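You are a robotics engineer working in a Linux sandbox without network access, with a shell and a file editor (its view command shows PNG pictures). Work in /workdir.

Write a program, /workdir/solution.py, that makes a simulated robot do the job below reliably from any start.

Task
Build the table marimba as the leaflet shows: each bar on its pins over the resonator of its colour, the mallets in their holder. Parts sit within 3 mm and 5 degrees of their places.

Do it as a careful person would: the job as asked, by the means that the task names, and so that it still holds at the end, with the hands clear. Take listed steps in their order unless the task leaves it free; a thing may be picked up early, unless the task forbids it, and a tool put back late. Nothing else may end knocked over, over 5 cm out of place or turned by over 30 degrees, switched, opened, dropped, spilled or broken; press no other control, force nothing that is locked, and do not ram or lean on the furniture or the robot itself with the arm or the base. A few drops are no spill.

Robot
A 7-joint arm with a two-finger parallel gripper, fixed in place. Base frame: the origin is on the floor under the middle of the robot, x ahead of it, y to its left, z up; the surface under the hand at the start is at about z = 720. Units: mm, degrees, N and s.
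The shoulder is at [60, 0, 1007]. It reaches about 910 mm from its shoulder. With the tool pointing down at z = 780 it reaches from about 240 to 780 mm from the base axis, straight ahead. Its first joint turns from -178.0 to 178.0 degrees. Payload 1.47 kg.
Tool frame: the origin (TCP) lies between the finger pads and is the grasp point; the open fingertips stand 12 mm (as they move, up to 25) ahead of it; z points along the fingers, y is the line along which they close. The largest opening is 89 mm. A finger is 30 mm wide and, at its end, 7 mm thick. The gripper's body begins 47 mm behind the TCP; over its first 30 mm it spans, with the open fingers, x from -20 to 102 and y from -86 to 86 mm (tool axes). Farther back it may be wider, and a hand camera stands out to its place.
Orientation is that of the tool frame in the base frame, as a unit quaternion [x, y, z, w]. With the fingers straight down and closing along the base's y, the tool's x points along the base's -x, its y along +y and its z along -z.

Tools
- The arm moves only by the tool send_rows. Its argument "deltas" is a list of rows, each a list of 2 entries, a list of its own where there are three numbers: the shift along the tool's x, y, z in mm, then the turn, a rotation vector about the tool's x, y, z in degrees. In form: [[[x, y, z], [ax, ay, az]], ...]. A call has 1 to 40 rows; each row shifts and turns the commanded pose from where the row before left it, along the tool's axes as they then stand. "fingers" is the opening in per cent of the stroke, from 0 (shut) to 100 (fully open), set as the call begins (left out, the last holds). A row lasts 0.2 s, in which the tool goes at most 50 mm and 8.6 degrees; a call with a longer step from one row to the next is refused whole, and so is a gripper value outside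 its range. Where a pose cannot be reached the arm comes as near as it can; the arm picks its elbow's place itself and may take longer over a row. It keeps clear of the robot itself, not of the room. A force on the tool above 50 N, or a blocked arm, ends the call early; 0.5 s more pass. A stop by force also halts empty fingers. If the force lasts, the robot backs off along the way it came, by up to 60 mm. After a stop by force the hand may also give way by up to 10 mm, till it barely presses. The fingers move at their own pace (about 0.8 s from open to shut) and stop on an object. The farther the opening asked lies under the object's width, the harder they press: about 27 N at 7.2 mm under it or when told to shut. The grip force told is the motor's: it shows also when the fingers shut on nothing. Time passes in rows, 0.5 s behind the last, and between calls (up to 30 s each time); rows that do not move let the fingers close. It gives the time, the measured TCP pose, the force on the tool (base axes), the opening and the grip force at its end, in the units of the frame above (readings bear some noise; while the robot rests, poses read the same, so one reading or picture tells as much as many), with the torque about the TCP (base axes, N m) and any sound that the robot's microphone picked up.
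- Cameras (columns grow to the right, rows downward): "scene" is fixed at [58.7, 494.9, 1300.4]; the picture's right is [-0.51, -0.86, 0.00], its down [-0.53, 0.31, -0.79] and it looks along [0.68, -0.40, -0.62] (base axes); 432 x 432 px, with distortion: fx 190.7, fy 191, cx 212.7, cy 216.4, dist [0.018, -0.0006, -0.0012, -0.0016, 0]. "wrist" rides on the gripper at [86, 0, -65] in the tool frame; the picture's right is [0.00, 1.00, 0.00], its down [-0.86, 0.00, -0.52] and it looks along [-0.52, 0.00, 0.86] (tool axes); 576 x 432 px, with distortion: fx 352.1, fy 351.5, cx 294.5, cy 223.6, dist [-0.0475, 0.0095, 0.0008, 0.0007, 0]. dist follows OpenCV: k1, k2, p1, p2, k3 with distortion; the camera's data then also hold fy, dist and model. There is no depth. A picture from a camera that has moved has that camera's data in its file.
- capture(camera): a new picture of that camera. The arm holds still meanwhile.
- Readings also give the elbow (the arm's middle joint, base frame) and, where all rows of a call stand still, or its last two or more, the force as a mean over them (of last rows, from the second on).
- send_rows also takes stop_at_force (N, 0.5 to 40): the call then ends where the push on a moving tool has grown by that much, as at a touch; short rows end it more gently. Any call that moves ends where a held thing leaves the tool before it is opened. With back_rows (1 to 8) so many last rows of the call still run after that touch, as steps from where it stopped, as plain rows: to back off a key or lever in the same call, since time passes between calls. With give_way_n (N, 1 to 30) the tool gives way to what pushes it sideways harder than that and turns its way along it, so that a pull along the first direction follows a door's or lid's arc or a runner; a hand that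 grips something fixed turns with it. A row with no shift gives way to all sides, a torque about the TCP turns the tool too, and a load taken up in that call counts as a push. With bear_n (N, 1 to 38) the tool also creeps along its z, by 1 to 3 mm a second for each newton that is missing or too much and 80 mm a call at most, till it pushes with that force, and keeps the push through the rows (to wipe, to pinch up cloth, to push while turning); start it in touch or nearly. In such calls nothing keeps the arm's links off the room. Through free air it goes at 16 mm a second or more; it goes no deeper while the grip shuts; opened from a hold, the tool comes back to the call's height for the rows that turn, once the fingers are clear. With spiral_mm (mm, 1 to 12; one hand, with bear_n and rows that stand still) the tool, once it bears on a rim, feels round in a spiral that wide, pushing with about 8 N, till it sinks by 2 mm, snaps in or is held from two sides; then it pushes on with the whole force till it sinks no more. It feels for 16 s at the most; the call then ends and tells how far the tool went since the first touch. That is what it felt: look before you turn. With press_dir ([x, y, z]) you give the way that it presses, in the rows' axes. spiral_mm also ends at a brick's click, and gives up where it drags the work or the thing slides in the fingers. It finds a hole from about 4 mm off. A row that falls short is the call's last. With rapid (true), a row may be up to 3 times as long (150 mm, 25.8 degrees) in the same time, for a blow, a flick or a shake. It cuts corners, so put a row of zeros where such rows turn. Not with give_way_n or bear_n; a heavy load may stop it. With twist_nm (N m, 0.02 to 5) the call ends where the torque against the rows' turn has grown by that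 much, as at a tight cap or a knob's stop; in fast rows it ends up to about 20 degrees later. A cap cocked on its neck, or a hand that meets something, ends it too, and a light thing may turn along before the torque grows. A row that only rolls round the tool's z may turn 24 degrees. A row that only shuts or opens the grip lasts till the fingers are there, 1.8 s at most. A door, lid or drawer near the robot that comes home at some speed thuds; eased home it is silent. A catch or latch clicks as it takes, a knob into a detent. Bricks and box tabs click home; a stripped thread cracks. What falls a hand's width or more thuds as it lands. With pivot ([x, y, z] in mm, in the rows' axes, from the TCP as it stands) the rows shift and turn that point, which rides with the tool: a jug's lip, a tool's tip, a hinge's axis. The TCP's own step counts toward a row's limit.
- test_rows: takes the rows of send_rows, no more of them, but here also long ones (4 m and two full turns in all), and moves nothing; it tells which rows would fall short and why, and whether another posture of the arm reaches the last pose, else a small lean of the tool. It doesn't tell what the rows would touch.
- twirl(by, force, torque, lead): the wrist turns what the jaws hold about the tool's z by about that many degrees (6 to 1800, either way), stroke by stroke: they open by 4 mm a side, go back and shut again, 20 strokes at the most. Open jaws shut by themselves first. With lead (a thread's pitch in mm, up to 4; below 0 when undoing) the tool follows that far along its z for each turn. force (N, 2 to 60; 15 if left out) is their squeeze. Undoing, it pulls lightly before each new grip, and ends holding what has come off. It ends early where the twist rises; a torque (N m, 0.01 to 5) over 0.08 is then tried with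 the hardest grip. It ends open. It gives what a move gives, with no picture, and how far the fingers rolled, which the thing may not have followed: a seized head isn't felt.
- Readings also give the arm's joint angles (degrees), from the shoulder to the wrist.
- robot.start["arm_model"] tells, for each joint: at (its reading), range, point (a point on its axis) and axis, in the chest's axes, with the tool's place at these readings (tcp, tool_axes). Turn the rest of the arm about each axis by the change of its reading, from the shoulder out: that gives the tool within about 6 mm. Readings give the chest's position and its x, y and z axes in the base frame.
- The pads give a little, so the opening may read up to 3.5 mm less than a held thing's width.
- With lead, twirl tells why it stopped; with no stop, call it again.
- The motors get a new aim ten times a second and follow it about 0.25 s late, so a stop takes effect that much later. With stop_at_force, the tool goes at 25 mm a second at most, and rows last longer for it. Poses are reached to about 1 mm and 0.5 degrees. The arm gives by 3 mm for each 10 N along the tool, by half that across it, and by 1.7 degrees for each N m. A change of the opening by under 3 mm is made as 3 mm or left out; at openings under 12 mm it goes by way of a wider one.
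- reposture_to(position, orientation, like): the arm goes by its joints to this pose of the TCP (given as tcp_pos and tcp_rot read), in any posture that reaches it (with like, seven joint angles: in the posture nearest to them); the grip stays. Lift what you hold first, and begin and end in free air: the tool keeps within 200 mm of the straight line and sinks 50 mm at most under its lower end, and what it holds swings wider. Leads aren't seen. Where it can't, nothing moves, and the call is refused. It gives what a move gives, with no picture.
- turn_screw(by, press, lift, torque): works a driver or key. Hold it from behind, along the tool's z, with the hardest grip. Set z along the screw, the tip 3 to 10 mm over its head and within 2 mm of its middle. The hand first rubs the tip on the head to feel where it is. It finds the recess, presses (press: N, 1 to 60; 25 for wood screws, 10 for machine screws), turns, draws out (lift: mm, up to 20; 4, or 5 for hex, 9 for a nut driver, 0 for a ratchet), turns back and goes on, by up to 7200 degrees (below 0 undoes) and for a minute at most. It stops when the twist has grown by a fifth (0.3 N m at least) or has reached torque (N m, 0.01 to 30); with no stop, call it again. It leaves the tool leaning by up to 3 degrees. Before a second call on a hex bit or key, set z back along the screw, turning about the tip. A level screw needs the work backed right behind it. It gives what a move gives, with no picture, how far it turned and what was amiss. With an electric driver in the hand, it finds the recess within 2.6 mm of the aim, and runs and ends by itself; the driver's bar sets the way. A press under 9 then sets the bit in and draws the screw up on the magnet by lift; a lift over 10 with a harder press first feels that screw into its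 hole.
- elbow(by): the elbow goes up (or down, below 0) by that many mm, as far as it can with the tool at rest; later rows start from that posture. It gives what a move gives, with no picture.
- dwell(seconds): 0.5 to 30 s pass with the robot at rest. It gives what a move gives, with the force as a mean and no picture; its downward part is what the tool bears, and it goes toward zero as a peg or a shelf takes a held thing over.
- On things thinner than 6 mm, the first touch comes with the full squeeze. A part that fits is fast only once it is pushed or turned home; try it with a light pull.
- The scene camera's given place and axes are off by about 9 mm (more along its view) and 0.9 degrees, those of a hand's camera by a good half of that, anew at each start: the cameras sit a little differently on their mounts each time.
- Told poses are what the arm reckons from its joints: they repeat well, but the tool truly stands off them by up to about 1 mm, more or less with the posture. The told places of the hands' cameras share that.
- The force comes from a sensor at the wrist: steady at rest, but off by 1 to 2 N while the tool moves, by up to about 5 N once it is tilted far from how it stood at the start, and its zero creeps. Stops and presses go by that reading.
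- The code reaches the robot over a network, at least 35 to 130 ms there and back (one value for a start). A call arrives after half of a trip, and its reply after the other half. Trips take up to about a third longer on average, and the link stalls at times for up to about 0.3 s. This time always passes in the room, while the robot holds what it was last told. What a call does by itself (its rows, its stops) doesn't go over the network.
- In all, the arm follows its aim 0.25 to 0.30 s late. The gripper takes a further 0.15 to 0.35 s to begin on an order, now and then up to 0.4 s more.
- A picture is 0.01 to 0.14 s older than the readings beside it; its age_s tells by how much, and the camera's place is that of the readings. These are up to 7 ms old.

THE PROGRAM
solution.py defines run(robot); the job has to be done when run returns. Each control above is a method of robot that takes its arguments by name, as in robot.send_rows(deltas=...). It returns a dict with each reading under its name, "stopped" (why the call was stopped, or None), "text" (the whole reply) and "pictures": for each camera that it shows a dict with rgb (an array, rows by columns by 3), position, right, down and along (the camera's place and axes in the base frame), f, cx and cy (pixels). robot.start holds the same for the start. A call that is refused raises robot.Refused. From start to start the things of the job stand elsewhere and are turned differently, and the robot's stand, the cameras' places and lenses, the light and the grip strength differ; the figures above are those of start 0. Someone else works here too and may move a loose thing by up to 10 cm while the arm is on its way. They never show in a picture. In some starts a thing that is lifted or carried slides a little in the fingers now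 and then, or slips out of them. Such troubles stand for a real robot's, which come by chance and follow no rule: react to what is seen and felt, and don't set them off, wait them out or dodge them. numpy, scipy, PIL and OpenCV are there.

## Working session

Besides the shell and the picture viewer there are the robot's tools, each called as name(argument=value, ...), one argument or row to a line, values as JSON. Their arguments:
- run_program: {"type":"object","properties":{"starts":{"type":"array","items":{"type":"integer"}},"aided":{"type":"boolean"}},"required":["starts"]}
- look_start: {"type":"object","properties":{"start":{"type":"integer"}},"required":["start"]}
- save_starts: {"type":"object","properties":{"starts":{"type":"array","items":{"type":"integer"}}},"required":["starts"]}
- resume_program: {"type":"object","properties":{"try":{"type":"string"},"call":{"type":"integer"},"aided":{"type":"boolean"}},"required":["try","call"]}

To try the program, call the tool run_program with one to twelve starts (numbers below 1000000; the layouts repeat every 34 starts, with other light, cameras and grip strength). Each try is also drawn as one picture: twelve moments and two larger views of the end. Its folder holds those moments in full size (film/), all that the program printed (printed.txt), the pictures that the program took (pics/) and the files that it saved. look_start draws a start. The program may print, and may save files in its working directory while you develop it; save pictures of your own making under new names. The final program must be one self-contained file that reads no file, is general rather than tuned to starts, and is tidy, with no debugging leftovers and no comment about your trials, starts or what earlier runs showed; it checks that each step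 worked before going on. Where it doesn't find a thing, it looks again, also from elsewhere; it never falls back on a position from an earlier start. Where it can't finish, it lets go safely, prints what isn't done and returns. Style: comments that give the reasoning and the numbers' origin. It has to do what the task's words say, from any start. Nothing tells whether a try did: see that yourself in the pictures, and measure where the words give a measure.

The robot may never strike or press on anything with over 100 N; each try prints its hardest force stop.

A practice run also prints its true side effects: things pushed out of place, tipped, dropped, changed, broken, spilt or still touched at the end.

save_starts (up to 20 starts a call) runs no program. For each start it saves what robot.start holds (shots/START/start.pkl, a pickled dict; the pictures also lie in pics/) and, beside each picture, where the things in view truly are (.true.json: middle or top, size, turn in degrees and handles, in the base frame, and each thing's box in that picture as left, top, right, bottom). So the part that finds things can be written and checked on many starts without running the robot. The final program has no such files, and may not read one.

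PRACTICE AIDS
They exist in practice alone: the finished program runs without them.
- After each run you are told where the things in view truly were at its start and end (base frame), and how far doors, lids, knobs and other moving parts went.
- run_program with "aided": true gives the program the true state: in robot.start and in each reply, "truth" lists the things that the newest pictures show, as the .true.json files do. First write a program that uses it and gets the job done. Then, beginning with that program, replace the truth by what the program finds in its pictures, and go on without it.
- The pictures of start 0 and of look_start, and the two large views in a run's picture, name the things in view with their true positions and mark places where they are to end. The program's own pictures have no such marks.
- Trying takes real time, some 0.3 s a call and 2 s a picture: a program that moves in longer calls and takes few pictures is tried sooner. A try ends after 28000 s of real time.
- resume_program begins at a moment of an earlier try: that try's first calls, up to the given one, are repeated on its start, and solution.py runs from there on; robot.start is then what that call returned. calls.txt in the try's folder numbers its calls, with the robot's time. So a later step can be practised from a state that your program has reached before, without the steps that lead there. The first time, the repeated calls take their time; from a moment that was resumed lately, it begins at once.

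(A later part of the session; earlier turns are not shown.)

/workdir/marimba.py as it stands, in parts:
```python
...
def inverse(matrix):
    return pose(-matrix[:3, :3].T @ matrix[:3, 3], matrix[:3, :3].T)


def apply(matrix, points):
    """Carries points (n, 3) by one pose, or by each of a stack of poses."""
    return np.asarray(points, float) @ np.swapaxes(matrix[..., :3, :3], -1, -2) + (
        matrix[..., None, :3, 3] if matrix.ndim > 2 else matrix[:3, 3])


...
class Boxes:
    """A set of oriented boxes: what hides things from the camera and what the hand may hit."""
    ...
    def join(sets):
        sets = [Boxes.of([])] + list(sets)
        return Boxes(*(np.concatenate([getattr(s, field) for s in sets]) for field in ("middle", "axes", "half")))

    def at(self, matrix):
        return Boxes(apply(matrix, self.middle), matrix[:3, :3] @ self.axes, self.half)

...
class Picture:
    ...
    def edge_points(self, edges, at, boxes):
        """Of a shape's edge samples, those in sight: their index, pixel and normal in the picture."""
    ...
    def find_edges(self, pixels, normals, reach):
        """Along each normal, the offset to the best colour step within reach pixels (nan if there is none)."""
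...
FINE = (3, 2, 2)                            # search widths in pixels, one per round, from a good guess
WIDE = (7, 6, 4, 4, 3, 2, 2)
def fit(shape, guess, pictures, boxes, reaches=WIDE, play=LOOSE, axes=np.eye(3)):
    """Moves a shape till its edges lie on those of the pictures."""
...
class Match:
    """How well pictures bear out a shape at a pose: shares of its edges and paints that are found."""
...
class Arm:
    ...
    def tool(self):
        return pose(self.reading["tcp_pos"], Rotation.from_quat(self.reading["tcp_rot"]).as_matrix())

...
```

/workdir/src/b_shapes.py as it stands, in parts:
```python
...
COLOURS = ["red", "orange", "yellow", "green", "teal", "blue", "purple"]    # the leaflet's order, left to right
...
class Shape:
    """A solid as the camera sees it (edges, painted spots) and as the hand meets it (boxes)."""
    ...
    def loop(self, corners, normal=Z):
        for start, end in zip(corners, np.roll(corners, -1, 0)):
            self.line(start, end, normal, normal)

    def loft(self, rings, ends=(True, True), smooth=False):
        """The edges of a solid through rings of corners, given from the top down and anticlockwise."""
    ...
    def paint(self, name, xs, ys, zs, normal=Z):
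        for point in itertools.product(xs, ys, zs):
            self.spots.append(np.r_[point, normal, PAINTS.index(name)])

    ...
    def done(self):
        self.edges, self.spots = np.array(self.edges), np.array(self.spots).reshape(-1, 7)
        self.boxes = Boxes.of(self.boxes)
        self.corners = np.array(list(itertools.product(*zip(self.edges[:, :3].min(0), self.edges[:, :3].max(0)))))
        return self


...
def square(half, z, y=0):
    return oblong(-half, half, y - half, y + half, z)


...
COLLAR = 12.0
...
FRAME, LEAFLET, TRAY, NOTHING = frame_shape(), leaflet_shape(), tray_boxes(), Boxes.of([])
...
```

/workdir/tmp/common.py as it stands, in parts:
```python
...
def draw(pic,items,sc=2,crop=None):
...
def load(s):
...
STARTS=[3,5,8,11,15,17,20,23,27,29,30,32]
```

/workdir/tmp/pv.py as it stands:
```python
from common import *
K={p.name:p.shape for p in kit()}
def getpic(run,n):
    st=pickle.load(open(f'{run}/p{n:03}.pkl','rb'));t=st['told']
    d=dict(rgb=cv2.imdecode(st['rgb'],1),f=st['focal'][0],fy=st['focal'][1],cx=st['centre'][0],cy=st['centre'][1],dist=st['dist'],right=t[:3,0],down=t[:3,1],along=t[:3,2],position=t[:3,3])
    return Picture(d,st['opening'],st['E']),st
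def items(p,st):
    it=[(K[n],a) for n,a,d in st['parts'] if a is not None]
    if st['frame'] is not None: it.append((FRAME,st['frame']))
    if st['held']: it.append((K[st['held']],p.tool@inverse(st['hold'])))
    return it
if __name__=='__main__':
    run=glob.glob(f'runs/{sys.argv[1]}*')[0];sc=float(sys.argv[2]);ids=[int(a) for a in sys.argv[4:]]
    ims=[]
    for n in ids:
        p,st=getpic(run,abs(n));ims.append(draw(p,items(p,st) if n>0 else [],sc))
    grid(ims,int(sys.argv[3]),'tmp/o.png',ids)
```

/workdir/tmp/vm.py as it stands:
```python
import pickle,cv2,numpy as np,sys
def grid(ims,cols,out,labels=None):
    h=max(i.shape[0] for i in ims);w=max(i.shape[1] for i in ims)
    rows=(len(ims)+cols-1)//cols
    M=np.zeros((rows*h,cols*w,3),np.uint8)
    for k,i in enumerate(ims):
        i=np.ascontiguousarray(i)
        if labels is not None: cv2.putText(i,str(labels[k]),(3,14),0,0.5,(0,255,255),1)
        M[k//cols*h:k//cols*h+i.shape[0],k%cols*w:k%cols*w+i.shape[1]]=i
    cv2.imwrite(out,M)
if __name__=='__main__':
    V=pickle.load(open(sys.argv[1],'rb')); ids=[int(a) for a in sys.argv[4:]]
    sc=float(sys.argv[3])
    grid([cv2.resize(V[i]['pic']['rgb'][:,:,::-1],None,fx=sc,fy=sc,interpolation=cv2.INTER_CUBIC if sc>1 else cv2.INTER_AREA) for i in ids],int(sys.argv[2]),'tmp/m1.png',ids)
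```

View /workdir/tmp/o.png

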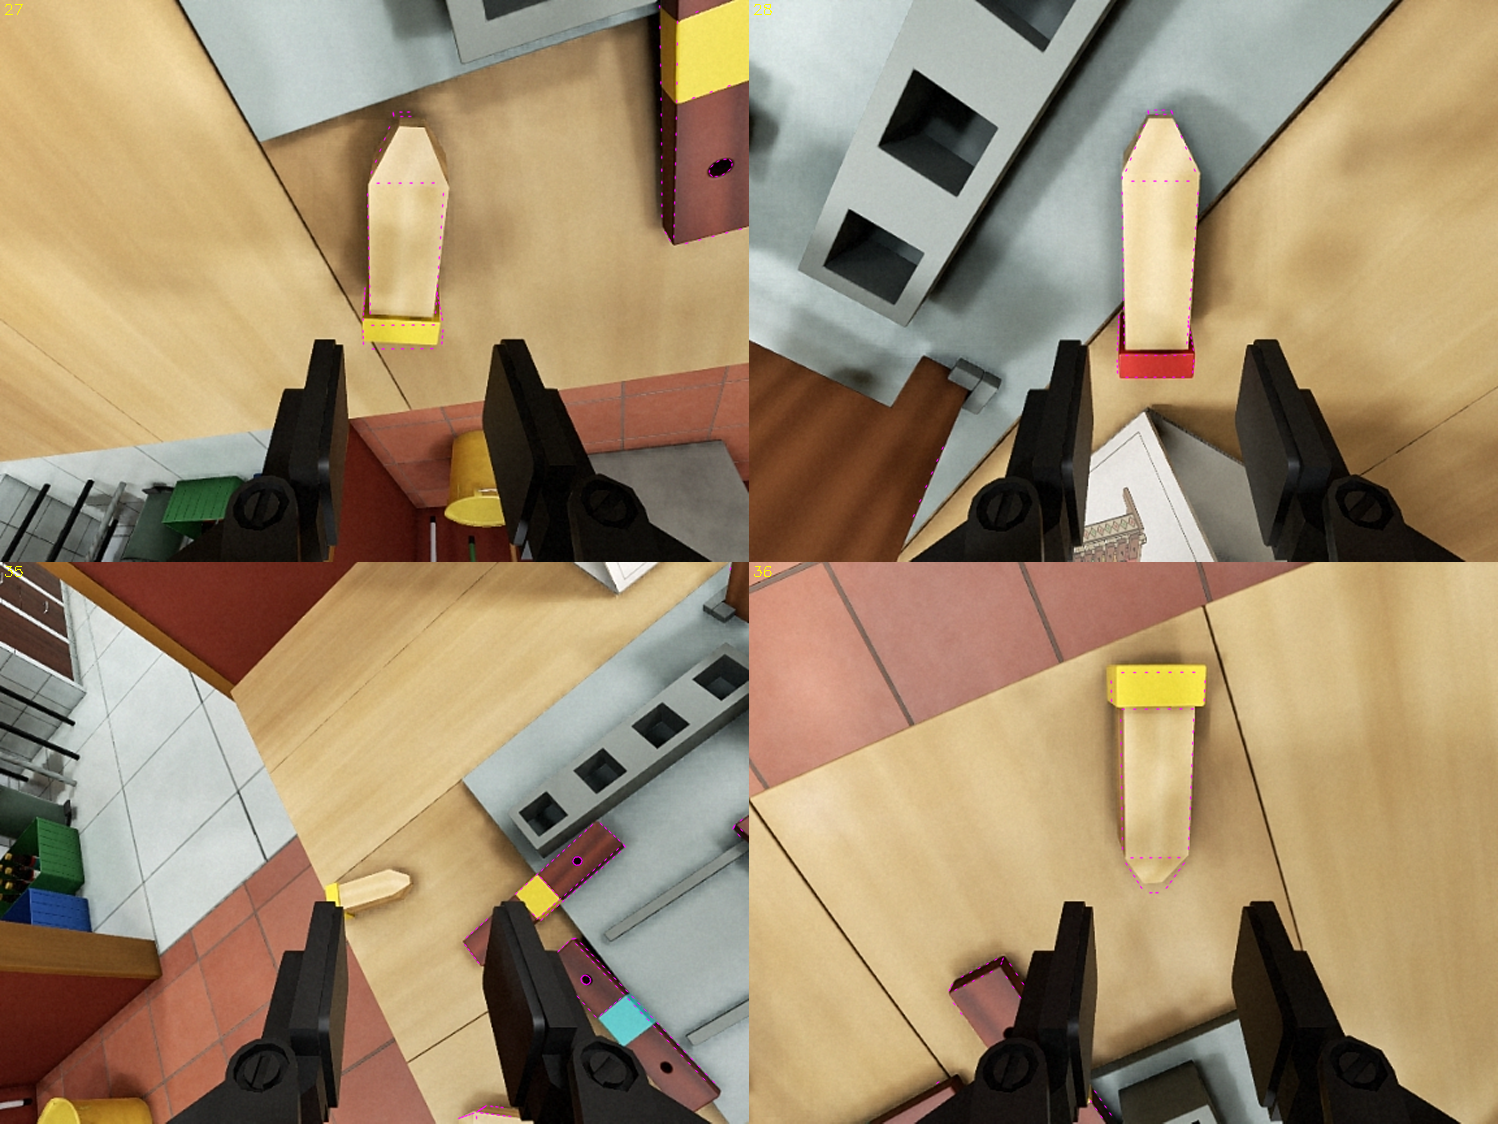

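```bash
cd /workdir && cat tmp/common.py; ls shots | head -50 | tr '\n' ' '; python - <<'E'
import json,glob
for f in glob.glob('/workdir/shots/3/pics/*scene*.true.json'):
    d=json.load(open(f))
    for t in (d if isinstance(d,list) else d['things']):
        if 'reson' in json.dumps(t) or 'mallet' in json.dumps(t): print(json.dumps(t)[:260])
E
```

```text
import sys,pickle,glob,time,os
sys.path.insert(0,'/workdir');sys.path.insert(0,'/workdir/tmp')
from marimba import *
from vm import grid
np.set_printoptions(precision=2,suppress=True,linewidth=200)
def draw(pic,items,sc=2,crop=None):
    im=cv2.resize(pic.rgb[:,:,::-1].astype(np.uint8),None,fx=sc,fy=sc,interpolation=cv2.INTER_CUBIC)
    B=Boxes.join([s.boxes.at(T) for s,T in items])
    for s,T in items:
        i,px,n=pic.edge_points(s.edges,T,B);t=n[:,::-1]*(1,-1)
        for a,b in zip(px-t,px+t):
            cv2.line(im,tuple((((a+.5)*sc-.5)*16).astype(int)),tuple((((b+.5)*sc-.5)*16).astype(int)),(255,0,255),1,cv2.LINE_AA,4)
    if crop is not None:
        c=pic.project(crop[0][None])[0][0]*sc;h=crop[1]
        im=cv2.getRectSubPix(im,(2*h,2*h),(float(c[0]),float(c[1])))
    return im
def load(s):
    f=f'runs/007_start{s}/views.pkl'
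    D=pickle.load(open(f,'rb'));P=[Picture(v['pic'],88.7,np.eye(4)) for v in D['views']]
    c=f.replace('views','cams')
    if not os.path.exists(c):
        T,E=calibrate(pickle.load(open(f.replace('views','cal'),'rb'))[0],P)
        pickle.dump((T,E,[p.camera for p in P]),open(c,'wb'))
    T,E,C=pickle.load(open(c,'rb'))
    for p,k in zip(P,C):p.camera=k
    tr={}
    for v in D['views']:
        for t in (v['truth']['things'] if isinstance(v['truth'],dict) else v['truth']): tr.setdefault(t['name'],{})[tuple(t['centre'])]=t
    return D,P,T,E,tr
STARTS=[3,5,8,11,15,17,20,23,27,29,30,32]
0 1 10 11 12 13 14 15 16 17 18 19 2 20 21 22 23 24 25 26 27 28 29 3 30 31 32 33 4 5 6 7 8 9 {"name": "red resonator", "centre": [627.0, 314.0, 742.0], "size": [32.0, 32.0, 105.0], "yaw": 38.0, "tilt": 90, "foot_top_z": [726.0, 758.0], "box": [190, 202, 202, 220]}
{"name": "orange resonator", "centre": [606.0, -340.0, 777.0], "size": [32.0, 32.0, 97.0], "yaw": -161.0, "tilt": 0, "foot_top_z": [729.0, 826.0], "box": [281, 160, 289, 172]}
{"name": "yellow resonator", "centre": [597.0, 505.0, 734.0], "size": [32.0, 32.0, 89.0], "yaw": 160.0, "tilt": 87, "foot_top_z": [716.0, 753.0], "box": [150, 228, 173, 241]}
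{"name": "green resonator", "centre": [540.0, -355.0, 769.0], "size": [32.0, 32.0, 81.0], "yaw": -90.0, "tilt": 0, "foot_top_z": [729.0, 810.0], "box": [291, 166, 299, 176]}
{"name": "teal resonator", "centre": [604.0, 235.0, 765.0], "size": [32.0, 32.0, 73.0], "yaw": 89.0, "tilt": 0, "foot_top_z": [729.0, 802.0], "box": [206, 196, 216, 210]}
{"name": "blue resonator", "centre": [540.0, -300.0, 761.0], "size": [32.0, 32.0, 65.0], "yaw": -90.0, "tilt": 0, "foot_top_z": [729.0, 794.0], "box": [285, 171, 293, 176]}
{"name": "purple resonator", "centre": [629.0, 387.0, 757.0], "size": [32.0, 32.0, 57.0], "yaw": 83.0, "tilt": 0, "foot_top_z": [729.0, 786.0], "box": [177, 208, 186, 220]}
```

```bash
cd /workdir && export OMP_NUM_THREADS=1 OPENBLAS_NUM_THREADS=1 && cat > tmp/t18.py <<'E'
from pv import *
run='runs/013_start3'
def shp(colour,taper,tip):
    length = 105 - 8 * COLOURS.index(colour)
    shape = Shape(2)
    shape.loft([square(16, 0), square(16, -COLLAR)])
    shape.loft([square(13, -COLLAR), square(13, taper - length), square(tip, -length)], (False, True))
    shape.loop(square(10, 0))
    shape.boxes = [(-16, 16, -16, 16, -COLLAR, 0), (-13, 13, -13, 13, taper - length, -COLLAR)]
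    shape.paint(colour, (-13, 13), (-13, 0, 13), [0])
    return shape.done()
ims=[]
for n,col in ((28,'red'),(27,'yellow'),(30,'red'),(31,'red'),(36,'yellow')):
    p,st=getpic(run,n);a=[a for nm,a,d in st['parts'] if nm==col+' resonator'][0]
    res=[]
    for taper in (16,17,18,19,20,21):
        for tip in (3.5,4,4.5,5,6):
            s=shp(col,taper,tip);at=fit(s,a,[p],NOTHING,(12,9)+WIDE);m=Match(s,at,[p],NOTHING,within=.7)
            res.append((round(m.edges,3),taper,tip,at))
    res.sort(key=lambda r:-r[0]);print(n,[r[:3] for r in res[:6]],res[0][3][:3,3],res[0][3][:3,2])
    s=shp(col,res[0][1],res[0][2]);s.edges=s.edges[::3]
    ims.append(draw(p,[(s,res[0][3])],2.4,(apply(res[0][3],(0,0,-50)),290)))
grid(ims,3,'tmp/o.png',[28,27,30,31,36])
E
python tmp/t18.py
```

```text
28 [(np.float64(0.843), 18, 3.5), (np.float64(0.837), 17, 3.5), (np.float64(0.833), 17, 4), (np.float64(0.831), 16, 3.5), (np.float64(0.826), 16, 4), (np.float64(0.823), 18, 4)] [657.85 272.33 742.91] [ 0.61 -0.79  0.  ]
27 [(np.float64(0.868), 16, 4), (np.float64(0.83), 16, 3.5), (np.float64(0.828), 17, 3.5), (np.float64(0.824), 17, 4), (np.float64(0.809), 16, 4.5), (np.float64(0.795), 18, 4)] [612.47 544.76 736.64] [0.35 0.94 0.04]
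30 [(np.float64(0.908), 18, 3.5), (np.float64(0.907), 19, 3.5), (np.float64(0.901), 19, 4), (np.float64(0.893), 18, 4), (np.float64(0.885), 19, 4.5), (np.float64(0.874), 19, 6)] [324.12 533.12 737.84] [-0.52 -0.85  0.06]
31 [(np.float64(0.849), 17, 3.5), (np.float64(0.843), 16, 4), (np.float64(0.836), 16, 5), (np.float64(0.835), 16, 4.5), (np.float64(0.831), 16, 3.5), (np.float64(0.821), 17, 4)] [322.9  531.87 738.05] [-0.52 -0.85  0.04]
36 [(np.float64(0.87), 17, 3.5), (np.float64(0.84), 17, 4), (np.float64(0.837), 16, 4), (np.float64(0.829), 16, 4.5), (np.float64(0.813), 16, 3.5), (np.float64(0.793), 18, 3.5)] [609.45 633.01 736.78] [0.35 0.93 0.07]
```

View /workdir/tmp/o.png

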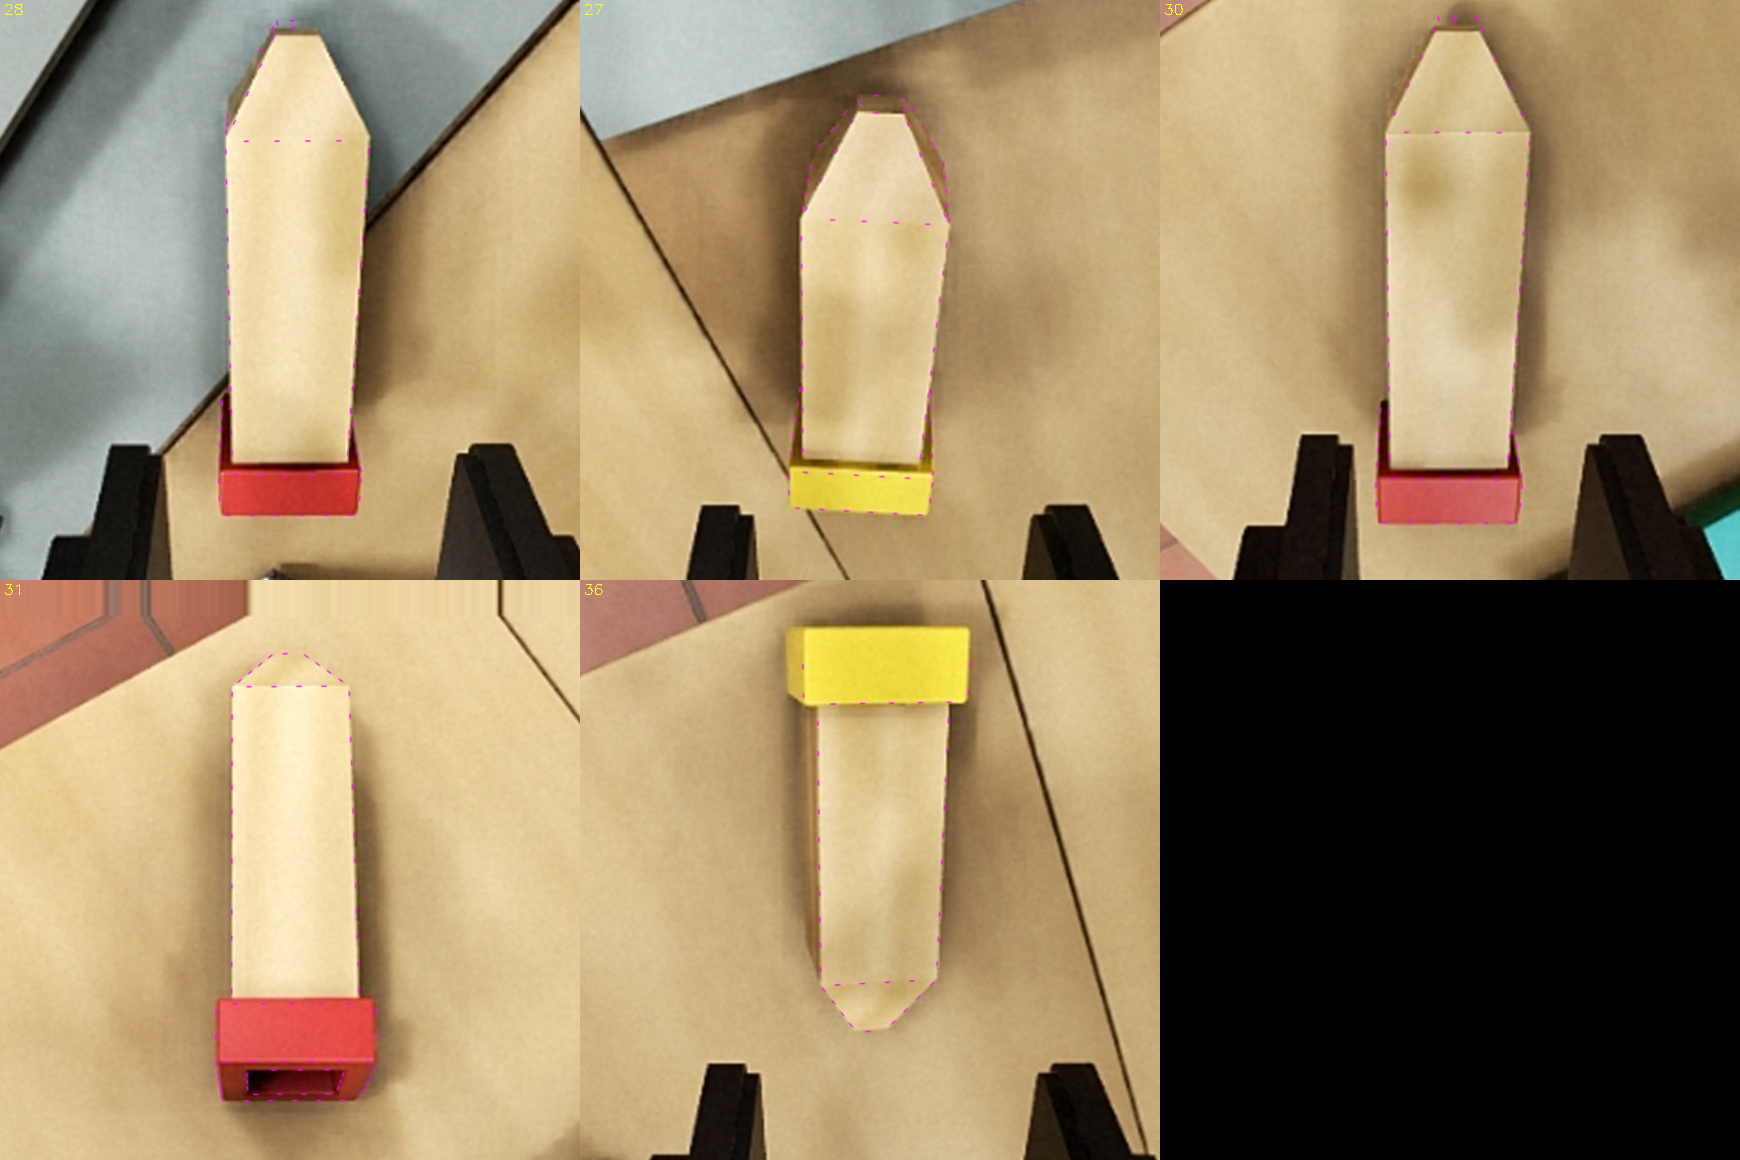

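```bash
cd /workdir && export OMP_NUM_THREADS=1 OPENBLAS_NUM_THREADS=1 && cat > tmp/t18.py <<'E'
from pv import *
def shp(colour,q):
    c,taper,tip,m,h,t=q
    length = 105 - 8 * COLOURS.index(colour)
    shape = Shape(2)
    shape.loft([square(h, 0), square(h, -c)])
    shape.loft([square(t, -c), square(t, taper - length), square(tip, -length)], (False, True))
    shape.loop(square(m, 0))
    shape.boxes = [(-16, 16, -16, 16, -c, 0), (-13, 13, -13, 13, taper - length, -c)]
    shape.paint(colour, (-13, 13), (-13, 0, 13), [0])
    return shape.done()
D=[]
for run,n,col in [('013_start3',n,c) for n,c in ((28,'red'),(27,'yellow'),(30,'red'),(31,'red'),(36,'yellow'),(10,'orange'),(14,'green'),(17,'teal'),(20,'blue'),(24,'purple'),(11,'orange'),(15,'green'),(18,'teal'),(21,'blue'),(25,'purple'),(29,'red'))]:
    p,st=getpic('runs/'+run,n);a=[a for nm,a,d in st['parts'] if nm==col+' resonator'][0]
    if a is None: a=p.tool@inverse(st['hold'])
    B=Boxes.join([FRAME.boxes.at(st['frame']),TRAY.at(st['frame'])])
    D.append([p,col,a,B,n])
q=np.array([13.5,16.5,4,10,16,13])
def sc(q,upd=False):
    out=[]
    for d in D:
        p,col,a,B,n=d;s=shp(col,q);at=fit(s,a,[p],B,(12,9)+WIDE if upd else FINE)
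        if upd:d[2]=at
        _,px,nn=p.edge_points(s.edges,at,Boxes.join([B,s.boxes.at(at)]));o=np.nan_to_num(abs(p.find_edges(px,nn,2)),nan=9)
        out.append(np.exp(-(o/.7)**2).mean())
    return np.array(out)
print(sc(q,True))
for it in range(2):
  for k,vals in enumerate([np.arange(12,15.1,.5),np.arange(14,20.1,1),np.arange(3,6,.5),np.arange(9,11.1,.5),np.arange(15.5,16.6,.25),np.arange(12.5,13.6,.25)]):
    r=[]
    for v in vals:
        w=q.copy();w[k]=v;r.append(sc(w).mean())
    q[k]=vals[np.argmax(r)];print(k,dict(zip(vals.tolist(),np.round(r,3).tolist())))
  print(q,sc(q,True))
for d in D: print(d[4],d[1],d[2][:3,3],d[2][:3,2])
E
python tmp/t18.py
```

```text
[0.78 0.75 0.79 0.84 0.79 0.82 0.66 0.82 0.7  0.73 0.69 0.78 0.69 0.66 0.54 0.81]
0 {12.0: 0.687, 12.5: 0.712, 13.0: 0.739, 13.5: 0.742, 14.0: 0.708, 14.5: 0.684, 15.0: 0.675}
1 {14.0: 0.679, 15.0: 0.714, 16.0: 0.745, 17.0: 0.723, 18.0: 0.704, 19.0: 0.692, 20.0: 0.67}
2 {3.0: 0.717, 3.5: 0.729, 4.0: 0.745, 4.5: 0.728, 5.0: 0.714, 5.5: 0.703}
3 {9.0: 0.708, 9.5: 0.709, 10.0: 0.745, 10.5: 0.79, 11.0: 0.719}
4 {15.5: 0.791, 15.75: 0.793, 16.0: 0.79, 16.25: 0.747, 16.5: 0.695}
5 {12.5: 0.779, 12.75: 0.709, 13.0: 0.793, 13.25: 0.771, 13.5: 0.68}
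[13.5  16.    4.   10.5  15.75 13.  ] [0.79 0.82 0.85 0.85 0.85 0.85 0.64 0.81 0.83 0.81 0.87 0.79 0.71 0.72 0.68 0.87]
0 {12.0: 0.72, 12.5: 0.738, 13.0: 0.77, 13.5: 0.791, 14.0: 0.775, 14.5: 0.746, 15.0: 0.735}
1 {14.0: 0.727, 15.0: 0.752, 16.0: 0.791, 17.0: 0.781, 18.0: 0.758, 19.0: 0.741, 20.0: 0.718}
2 {3.0: 0.769, 3.5: 0.778, 4.0: 0.791, 4.5: 0.776, 5.0: 0.762, 5.5: 0.751}
3 {9.0: 0.737, 9.5: 0.727, 10.0: 0.784, 10.5: 0.791, 11.0: 0.729}
4 {15.5: 0.791, 15.75: 0.791, 16.0: 0.797, 16.25: 0.749, 16.5: 0.697}
5 {12.5: 0.808, 12.75: 0.701, 13.0: 0.797, 13.25: 0.817, 13.5: 0.736}
[13.5  16.    4.   10.5  16.   13.25] [0.85 0.82 0.82 0.85 0.76 0.88 0.71 0.88 0.82 0.82 0.87 0.84 0.84 0.76 0.75 0.82]
28 red [659.04 270.79 741.17] [ 0.61 -0.79  0.02]
27 yellow [612.85 545.85 735.99] [0.35 0.93 0.06]
30 red [323.   531.34 735.89] [-0.52 -0.85  0.05]
31 red [323.43 532.54 734.84] [-0.52 -0.85  0.03]
36 yellow [609.73 634.25 735.41] [0.35 0.93 0.04]
10 orange [ 602.55 -341.7   822.7 ] [-0. -0.  1.]
14 green [ 537.68 -355.44  808.67] [0.01 0.02 1.  ]
17 teal [603.37 231.72 798.64] [ 0. -0.  1.]
20 blue [ 536.79 -301.05  791.57] [-0.02 -0.01  1.  ]
24 purple [626.94 385.21 782.5 ] [-0.01  0.    1.  ]
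11 orange [523.48 103.76 949.74] [0.01 0.01 1.  ]
15 green [520.81  12.52 937.55] [-0.01 -0.02  1.  ]
18 teal [521.95 -31.43 929.74] [ 0.02 -0.    1.  ]
21 blue [520.73 -76.32 921.63] [-0.02  0.    1.  ]
25 purple [ 520.98 -120.17  913.75] [-0.02  0.01  1.  ]
29 red [322.88 531.34 774.62] [-0.52 -0.85 -0.  ]
```

```bash
cd /workdir && export OMP_NUM_THREADS=1 OPENBLAS_NUM_THREADS=1 && python - <<'E'
s=open('tmp/t18.py').read()
s=s[:s.index('print(sc(q,True))')]
s+='''
Zt={10:826,14:810,17:802,20:794,24:786,28:742,27:736,30:736,31:736,36:736}
for h,m in ((16,10),(16,10.3),(15.8,10.3),(15.7,10.2),(15.6,10.2),(15.6,10.4),(15.4,10.4)):
    q=np.array([13.5,16,4,m,h,13]);r=sc(q,True)
    print(h,m,r[:5].mean().round(3),r[5:10].mean().round(3),r[10:].mean().round(3),[round(float(d[2][2,3]-Zt[d[4]]),1) for d in D if d[4] in Zt], [round(float((inverse(d[0].tool)@d[2])[2,3]),1) for d in D[10:15]])
'''
open('tmp/t19.py','w').write(s)
E
python tmp/t19.py
```

```text
16 10 0.813 0.739 0.707 [-0.6, 0.6, 0.4, 0.9, 0.6, -1.5, -1.1, -1.7, -0.5, -2.1] [19.6, 15.0, 16.5, 17.2, 17.3]
16 10.3 0.818 0.817 0.77 [-0.6, 0.6, 0.4, 0.7, 0.4, -2.0, -1.7, -2.3, -1.0, -2.4] [19.6, 15.0, 16.6, 17.2, 16.9]
15.8 10.3 0.844 0.832 0.813 [-0.3, 0.9, 0.7, 1.2, 1.0, -0.9, 0.5, -1.1, 0.1, -1.7] [19.2, 15.9, 16.2, 16.8, 16.4]
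15.7 10.2 0.826 0.833 0.818 [-0.2, 1.1, 0.8, 1.5, 1.8, -0.1, 1.8, -0.3, 1.2, -0.8] [18.7, 15.8, 15.9, 16.6, 16.0]
15.6 10.2 0.836 0.834 0.825 [-0.0, 1.2, 0.9, 1.8, 1.6, 0.2, 2.6, 0.2, 1.8, -0.9] [18.5, 15.6, 15.8, 16.2, 15.6]
15.6 10.4 0.839 0.804 0.798 [-0.0, 1.2, 0.9, 1.7, 1.6, -0.3, 2.3, -0.0, 0.4, -1.4] [18.8, 15.7, 15.9, 16.4, 15.9]
15.4 10.4 0.81 0.775 0.759 [0.2, 1.3, 1.1, 2.1, 1.0, 0.6, 4.2, 1.3, 1.6, -0.8] [18.4, 15.4, 15.3, 15.6, 15.3]
```

```bash
cd /workdir && for r in 013_start25 013_start20; do sed 's/  */ /g' runs/$r/log.txt | cut -c1-170 | awk '/PANEL/{p=1} /RED BAR/{p=0} /MALLET/{p=1} p' | grep -v "sits .* 3 edges" | head -62; echo; done
```

```text
[286] PANEL [450. 10. 754.] cost 0.7 w6/20 tilt 0/0 drop 0 final True hold [ 0. 0. 25.03]
[293] pic 35 lag [-0.85 0.58 -0.61 0.05 0.12 0.1 ] q [ 4. -5. -2. 143. -0. 42. -88.]
[293] approach: moved [ 0.08 0.11 -0. -0. 0. -0.08]
[300] took: width 5.9 27.7 F [0.1, -0.3, -0.2]
[304] pic 36 lag [-0.08 0.8 0.1 0. 0.19 0.01] q [ 4. -0. -2. 127. 0. 53. -88.]
[304] held: change [ 0. 0.31 -0.06 0.05 0.04 -0.24] edges 0.86 paint 1.00 n 24
[304] FRAME False [0. 0. 0.] total [-0.14 -0.18 0.07]
[309] lowered [ 0.56 0.69 0.6 -0.01 0.04 -0.22] F [-0.6, -0.3, 1.0] T [0.28, -0.03, 0.06]
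[312] pic 37 lag [-0.26 0.72 0.55 0.06 0.13 -0.23] q [ 4. -1. -2. 127. 0. 54. -88.]
[312] FRAME False [0. 0. 0.] total [-0.14 -0.18 0.07]
[312] sits panel 1 edges 0.93 n 66 [-0.98 -0.03 -0. -0. -0. -0.07]
[315] pic 38 lag [-0.43 0.79 -0.18 -0.17 0.04 -0.1 ] q [ 20. -20. 0. 134. -16. 42. -33.]
[319] pic 39 lag [-0.52 0.63 -0.25 0.07 0.06 -0.28] q [-16. -49. 37. 166. 108. 5. -79.]
[322] pic 40 lag [ 0.11 -0.01 -0.44 0.04 -0.08 -0.17] q [-23. -19. -0. 129. 16. 46. 31.]
[322] RAIL [364. 10. 737.] cost 2.4 w14/28 tilt 0/0 drop 0 final True hold [ 0. 0. 24.32]
[329] pic 41 lag [-0.77 0.7 -0.43 -0.01 0.05 -0.01] q [ 4. -19. -2. 160. -1. 39. -87.]
[329] approach: moved [ 0.14 0.18 -0.01 0. -0. -0.11]
[336] took: width 13.9 28.0 F [0.1, -0.3, -0.2]
[340] pic 42 lag [-0.01 0.64 -0.48 0.01 0.23 -0.09] q [ 2. 20. -1. 102. 0. 58. -86.]
[340] held: change [-1.13 0.13 4.23 0.12 0.01 -0.31] edges 0.96 paint 0.20 n 138
[341] pic 43 lag [-0.44 0.16 -0.06 -0.03 0.01 -0.06] q [ 3. 19. -1. 102. 0. 58. -85.]
[341] held: change [-0.02 -0. 0.07 0.03 -0.05 0. ] edges 0.94 paint 0.20 n 138
[341] FRAME False [0. 0. 0.] total [-0.31 -0.24 0.13]
[346] lowered [ 0.67 -0.24 0.03 -0.16 0.06 -0.03] F [0.1, -1.3, 0.5] T [-0.01, 0.01, -0.04]
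[348] pic 44 lag [-0.7 0.65 -0.02 -0.11 0.06 -0.09] q [ 2. 16. -1. 98. 0. 65. -85.]
[348] FRAME False [0. 0. 0.] total [-0.31 -0.24 0.13]
[348] sits rail 1 edges 0.94 n 226 [-0.66 0.23 0. -0.03 0.01 -0.14]
[348] RAIL [406. 10. 737.] cost 1.8 w14/28 tilt 0/0 drop 0 final True hold [ 0. 0. 24.32]
[354] pic 45 lag [-1.27 0.33 -0.29 0.04 0.07 -0.06] q [ 3. -11. -1. 152. -0. 38. -88.]
[354] approach: moved [-0.04 -0.13 -0.01 0. -0. -0.13]
[361] took: width 13.9 28.0 F [-0.1, -0.1, 0.5]
[367] pic 46 lag [-0.25 0.11 -0.36 -0.03 0.11 0.1 ] q [ -3. 5. 5. 122. -0. 53. 88.]
[367] held: change [-0.73 -0.18 0.28 0.1 0.1 -0.29] edges 0.93 paint 0.20 n 130
[367] FRAME False [0. 0. 0.] total [-0.31 -0.24 0.13]
[372] lowered [ 0.38 0.01 0.46 -0.16 0.05 -0.09] F [-0.1, -0.1, 0.6] T [-0.1, -0.01, -0.06]
[375] pic 47 lag [-0.03 -0.1 -0.34 -0.09 -0.04 -0.12] q [ -3. 2. 4. 118. -0. 61. 88.]
[375] FRAME False [0. 0. 0.] total [-0.31 -0.24 0.13]
[375] sits rail 1 edges 0.93 n 226 [-0.72 0.38 0.03 0.1 -0.01 -0.09]
[379] pic 48 lag [-0.79 0.26 -0.01 0.01 0.12 -0.13] q [ 20. -20. 0. 134. -16. 41. -33.]
[382] pic 49 lag [-0.38 -0.28 -0.05 -0.02 0.08 -0.11] q [-16. -49. 37. 165. 108. 5. -79.]
[385] pic 50 lag [ 0.03 0.03 0.17 0.05 -0.06 -0.13] q [-23. -19. -0. 129. 16. 46. 30.]
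[581] MALLET [ 589. -415. 877.] cost 1.9 w24/38 tilt 2/0 drop 0 final True hold [ 0. 0. 11.28]
[587] pic 78 lag [-0.36 -0.5 -0.1 0.3 0.12 -0.27] q [-38. 43. 1. 56. -2. 80. 84.]
[587] approach: moved [ 1.72 -0.55 0.03 0.46 1.16 -0.64]
[593] took: width 23.6 28.2 F [-0.6, 0.2, 0.3]
[599] pic 79 lag [-0.59 0.31 -0.1 -0.1 0.04 0.1 ] q [-18. 18. -1. 92. 0. 70. 41.]
[599] held: change [-1.78 -0.28 2.25 -1. -0.88 0.07] edges 0.84 paint 0.72 n 52
[599] FRAME False [0. 0. 0.] total [-0.1 -0.27 0.09]
[604] lowered [ 0.33 -0.48 -2.62 -0.19 0.04 0.03] F [-0.8, 0.6, 3.3] T [-0.03, -0.08, 0.0]
[607] pic 80 lag [-0.25 0.39 -0.22 -0.08 0.08 0.06] q [-17. 17. -2. 90. 1. 72. 40.]
[607] FRAME False [0. 0. 0.] total [-0.1 -0.27 0.09]
[607] sits mallet 1 edges 0.91 n 41 [ 5.59 -3.59 -0.16 1.18 2.3 0.55]
[607] MALLET [ 516. -412. 877.] cost 1.8 w24/38 tilt 1/0 drop 0 final True hold [ 0. 0. 11.28]
[613] pic 81 lag [-0.83 0.34 -0.55 0.3 -0.07 -0.06] q [-41. 27. -2. 81. 1. 70. 77.]
[613] approach: moved [ 0.15 0.54 -0. -0.35 -0.07 -3.02]
[620] took: width 23.6 27.7 F [-0.4, 0.5, 0.4]
[625] pic 82 lag [-0.48 0.23 0.24 0.02 0.03 -0.06] q [-21. 10. 0. 103. -0. 67. 10.]
[625] held: change [-0.26 -0.26 -0.13 0.01 -0.17 0. ] edges 0.75 paint 0.81 n 53
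[625] FRAME False [0. 0. 0.] total [-0.1 -0.27 0.09]
[630] lowered [ 0.93 0.28 0.49 -0.02 -0.32 0.03] F [-0.5, 0.3, 1.0] T [-0.02, -0.1, 0.0]
[634] pic 83 lag [-0.25 0.33 0.13 0.15 -0.02 -0.05] q [-20. 9. -0. 100. 0. 72. 10.]
[634] FRAME False [0. 0. 0.] total [-0.1 -0.27 0.09]

[291] PANEL [501. 9. 754.] cost 0.7 w6/20 tilt 0/0 drop 0 final True hold [ 0. 0. 25.03]
[300] pic 34 lag [-0.38 -0.11 -0.65 0.02 0.33 -0.13] q [ -1. 4. 2. 132. -0. 44. -88.]
[300] approach: moved [ 0.48 -0.25 -0. 0. 0. -0. ]
[307] took: width 6.0 24.8 F [0.1, -0.3, -0.3]
[310] pic 35 lag [ 0.63 0.47 0.1 0.02 -0. -0.03] q [ -1. 9. 3. 115. -1. 56. -88.]
[310] held: change [ 0. 0.23 -0.05 0.03 0.03 0.11] edges 0.82 paint 1.00 n 18
[310] FRAME True [-0.73 2.64 -0. ] total [-2. 3.21 -0.09]
[316] lowered [-0.01 -0.04 -3.58 0.68 0.01 -0.36] F [1.1, 0.1, 2.1] T [0.41, -0.03, -0.24]
[319] pic 36 lag [-0.05 0.15 -0.25 -0.02 -0.05 0.03] q [ -1. 8. 3. 116. -1. 56. -87.]
[319] NOT SITTING panel 1 edges 0.44 n 60 [-0.37 -0.72 0. 0. -0. -0.02]
[322] pic 37 lag [ 0.22 0.11 -0.78 -0. -0.19 0.07] q [ 15. -11. 3. 125. -14. 40. -36.]
[325] pic 38 lag [-0.18 0.34 0.08 -0.05 0.09 0.21] q [ 15. -29. 1. 168. 36. -23. -26.]
[328] pic 39 lag [ 0.82 0.13 0.38 0.25 -0.04 0.1 ] q [-18. -10. -2. 121. 14. 45. 34.]
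[328] FRAME True [ 0.92 -3.54 -0.02] total [-0.7 0.42 -0.09]
[328] NOT SITTING panel 3 edges 0.61 n 159 [-1.29 2.8 0. 0. -0. -0. ]
[328] ! put the panel did not stay in its place
[331] pic 40 lag [ 0.57 -0.36 0.32 0.08 -0.02 -0.04] q [ 14. -10. 3. 125. -14. 40. -36.]
[334] pic 41 lag [ 0.48 -1. -0.38 0.04 -0.11 -0.2 ] q [ 15. -28. -0. 169. 35. -24. -25.]
[337] pic 42 lag [ 1.12 0.78 -0.1 0.19 -0.01 0.05] q [-18. -10. -3. 121. 14. 45. 34.]
[341] pic 43 lag [ 0.22 0.23 -0.28 -0.15 0.06 -0.03] q [-20. -26. -1. 146. 53. 46. -82.]
[346] pic 44 lag [ 1.02 -0.08 0.13 0.07 -0.23 -0.04] q [ 26. -24. 1. 144. -54. 49. 88.]
[346] located; missing ['panel']
[349] pic 45 lag [ 0.97 -1.15 -0.15 0.07 -0.13 -0.32] q [ 37. -1. 7. 112. -30. 46. 62.]
[353] pic 46 lag [ 0.28 -0.36 0.03 0. 0.22 -0.09] q [ 32. 24. 0. 80. 13. 60. -43.]
[355] pic 47 lag [ 0.57 -0.42 -0.09 -0.17 -0.06 -0.18] q [ 22. 12. -5. 93. -3. 69. -72.]
[357] pic 48 lag [ 0.23 0.03 -0.4 0.04 0.15 -0.07] q [ -1. 3. -11. 105. 25. 73. -157.]
[361] pic 49 lag [ 0.6 0.13 -0.15 -0.17 0.04 0.19] q [ 2. -33. 0. 145. -1. 43. 3.]
[364] pic 50 lag [ 0.32 -0.29 0.09 -0.04 0. -0.3 ] q [-11. 10. -4. 95. 4. 68. 74.]
[365] pic 51 lag [ 0.21 -0.81 0.06 0.3 0.05 -0.03] q [-27. 19. -2. 85. -14. 61. 47.]
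[368] pic 52 lag [ 0.08 -0.24 0.17 -0.21 0.04 0.15] q [-40. -7. -0. 118. 29. 44. -58.]
[368] located; missing ['panel']
[376] pic 53 lag [ 0.13 0.45 0.2 -0.19 -0.15 -0.24] q [ 40. -17. 2. 132. -30. 28. 38.]
[379] pic 54 lag [ 0.31 0.44 -0.29 0.19 0.12 0.09] q [ 31. 19. 2. 85. 17. 62. -69.]
[380] pic 55 lag [ 0.91 -1.06 0.24 0.37 -0.19 -0.04] q [ 22. 7. -3. 96. -3. 73. -95.]
[383] pic 56 lag [ 0.03 -0.2 0.14 -0.04 -0.23 -0.21] q [ -2. -10. -4. 113. 13. 71. -169.]
[386] pic 57 lag [ 0.32 -0. -0.41 0.06 -0.15 0.03] q [ -9. -49. 0. 155. 25. 46. -48.]
[389] pic 58 lag [ 0.11 -0.21 0.18 0.09 -0.25 -0.1 ] q [-19. -18. 0. 135. 20. 34. 36.]
[391] pic 59 lag [ 1.25 0.99 0.08 0.03 0.1 -0.09] q [-35. -1. -4. 114. 11. 37. 3.]
[395] pic 60 lag [ 0.48 -0.18 0.11 0.16 -0.08 -0.01] q [-48. -6. -5. 114. 43. 64. -98.]
[395] located; missing []
[395] ! prepare the hand finds no room to take the panel
[395] ! approach the hand finds no room to take the panel
[403] pic 61 lag [ 0.2 -1.03 -0.25 0.13 0.01 -0.33] q [ 17. -11. 1. 125. -14. 40. -36.]
[405] pic 62 lag [ 1.04 -0.96 0.01 0.19 -0.04 0.15] q [ 16. -29. -2. 168. 34. -23. -26.]
[408] pic 63 lag [ 1.24 0.46 0.12 0.05 0.09 -0.2 ] q [-18. -10. -3. 121. 14. 45. 35.]
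[408] ! prepare the hand finds no room to take the panel
[408] ! approach the hand finds no room to take the panel
[412] pic 64 lag [ 0.69 -1. -0.55 0.01 0.24 0.02] q [ 18. -10. 0. 125. -14. 40. -36.]
[414] pic 65 lag [ 0.73 -0.62 0.23 0.11 -0.15 0.15] q [ 15. -29. -1. 169. 33. -23. -24.]
[417] pic 66 lag [ 0.96 -0.61 0.24 0.02 -0.18 0.24] q [-18. -10. -3. 121. 14. 45. 34.]
[417] ! prepare the hand finds no room to take the panel
[417] ! approach the hand finds no room to take the panel
[420] pic 67 lag [ 0.35 -0.86 -0.3 0.03 0.01 0.2 ] q [ 17. -11. 1. 125. -14. 40. -36.]
[422] pic 68 lag [ 0.77 -0.5 -0.3 0.15 -0.02 0.23] q [ 12. -29. 0. 169. 29. -22. -20.]
[425] pic 69 lag [ 0.16 0.49 0.19 -0.11 -0.06 -0.06] q [-18. -10. -3. 121. 14. 45. 34.]
[425] cpu 67 pictures 69
```

```bash
cd /workdir && python - <<'E'
import json,glob
for s in range(0,34,2):
    out={}
    for f in glob.glob(f'/workdir/shots/{s}/pics/*.true.json'):
        d=json.load(open(f))
        for t in (d if isinstance(d,list) else d['things']):
            if 'mallet' in t['name'] or 'panel' in t['name']: out[tuple(t['centre'])]=t
    print(s,[(t['name'][:6],t['centre'],t.get('tilt'),t['size']) for t in out.values() if 'mallet' in t['name']],[t['centre'] for t in out.values() if 'panel' in t['name']])
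E
python tmp/pv.py 013_start25 1.3 2 79 -80 82 -83
```

```text
0 [] [[501.0, 10.0, 753.0]]
2 [] [[451.0, 10.0, 753.0]]
4 [] [[401.0, 10.0, 753.0]]
6 [] [[351.0, -40.0, 753.0]]
8 [] [[501.0, 60.0, 753.0]]
10 [] [[451.0, -40.0, 753.0]]
12 [] [[451.0, -40.0, 753.0]]
14 [('marimb', [590.0, -365.0, 808.0], 0, [24.0, 24.0, 159.0])] [[451.0, 60.0, 753.0]]
16 [] [[351.0, -40.0, 753.0]]
18 [] [[451.0, -90.0, 753.0]]
20 [] [[501.0, 10.0, 753.0]]
22 [] [[401.0, -40.0, 753.0]]
24 [] [[501.0, -40.0, 753.0]]
26 [] [[401.0, 110.0, 753.0]]
28 [] [[451.0, 60.0, 753.0]]
30 [] [[451.0, 10.0, 753.0]]
32 [] [[451.0, 60.0, 753.0]]
```

View /workdir/tmp/o.png

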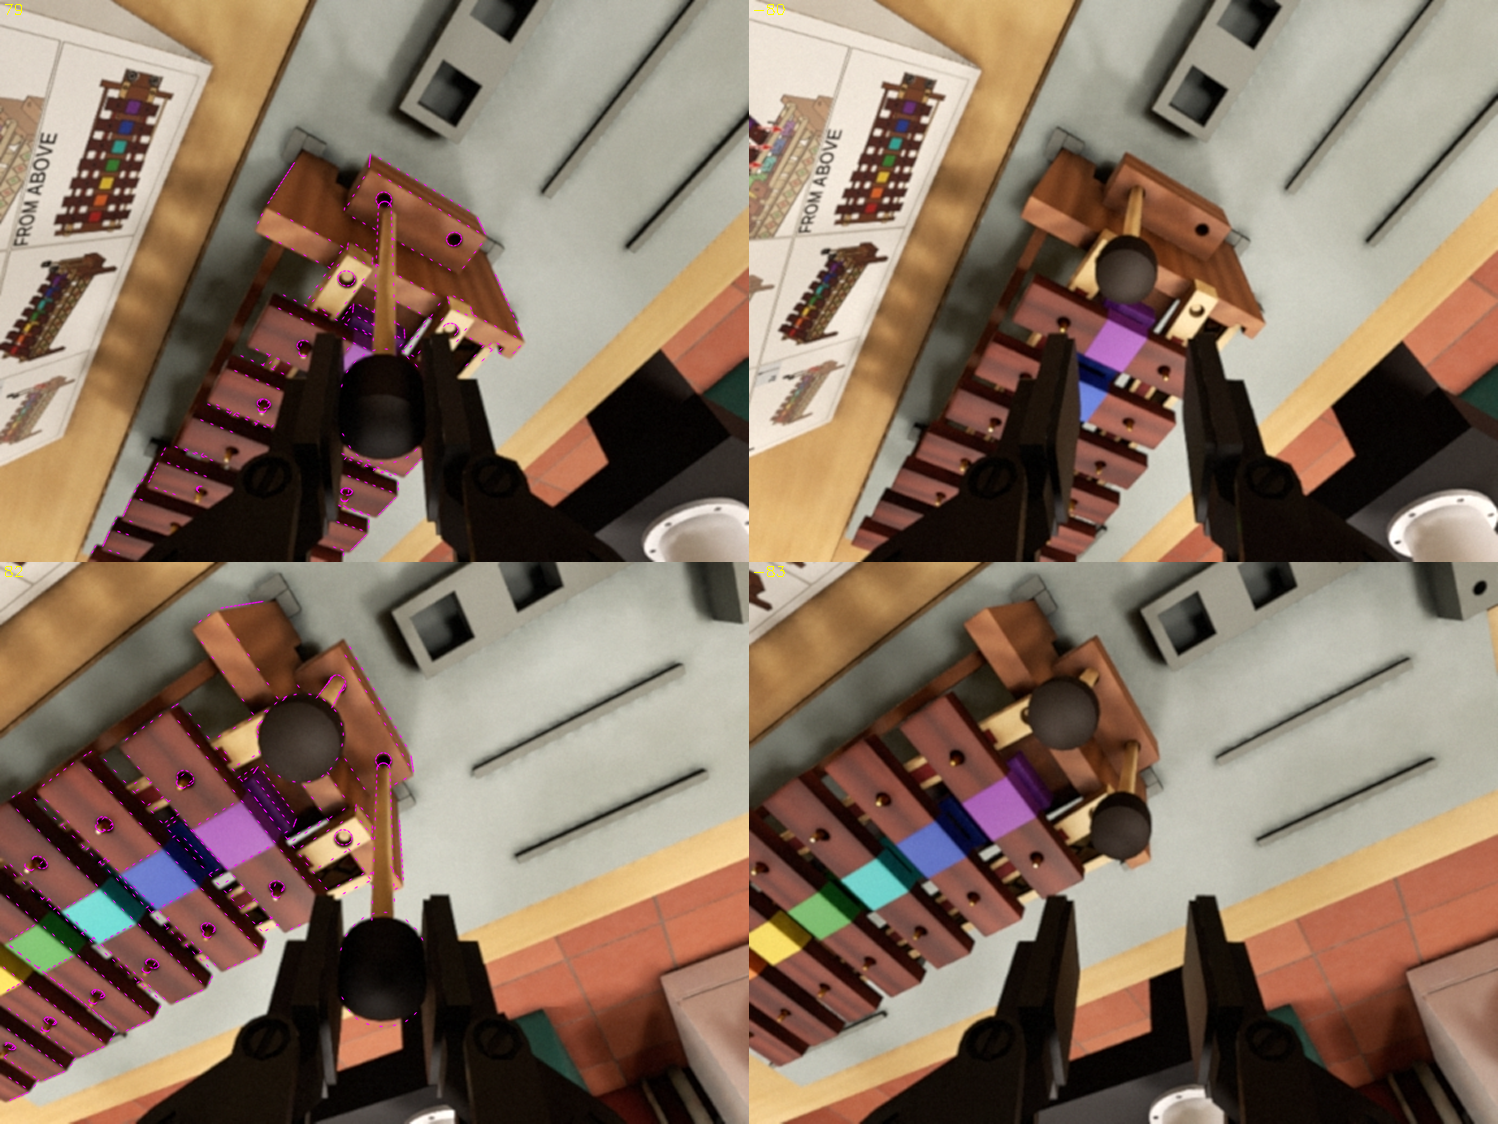

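```bash
cd /workdir && export OMP_NUM_THREADS=1 OPENBLAS_NUM_THREADS=1 && cat > tmp/t20.py <<'E'
from common import *
for s in STARTS:
    D=pickle.load(open(f'runs/007_start{s}/views.pkl','rb'));out=[];F=None
    for v in D['views']:
        for t in (v['truth']['things'] if isinstance(v['truth'],dict) else v['truth']):
            if 'panel' in t['name']:F=np.array(t['centre'])+(124,5,0)
    for v in D['views']:
        for t in (v['truth']['things'] if isinstance(v['truth'],dict) else v['truth']):
            if 'mallet' in t['name']:
                o=((np.array(t['centre'])-F)[:2].tolist(),t['tilt'])
                if o not in out: out.append(o)
    print(s,out)
from pv import *
p,st=getpic('runs/013_start25',79);at=p.tool@inverse(st['hold'])
p2,st2=getpic('runs/013_start25',82);at2=p2.tool@inverse(st2['hold'])
grid([draw(p,[],9,(apply(at,(0,0,-135)),300)),draw(p2,[],9,(apply(at2,(0,0,-135)),300))],2,'tmp/o.png',[79,82])
E
python tmp/t20.py
```

```text
3 []
5 []
8 []
11 [([15.0, -430.0], 0)]
15 []
17 [([15.0, -430.0], 0)]
20 [([15.0, -430.0], 0)]
23 []
27 []
29 [([15.0, -430.0], 0)]
30 [([15.0, -430.0], 0)]
32 []
```

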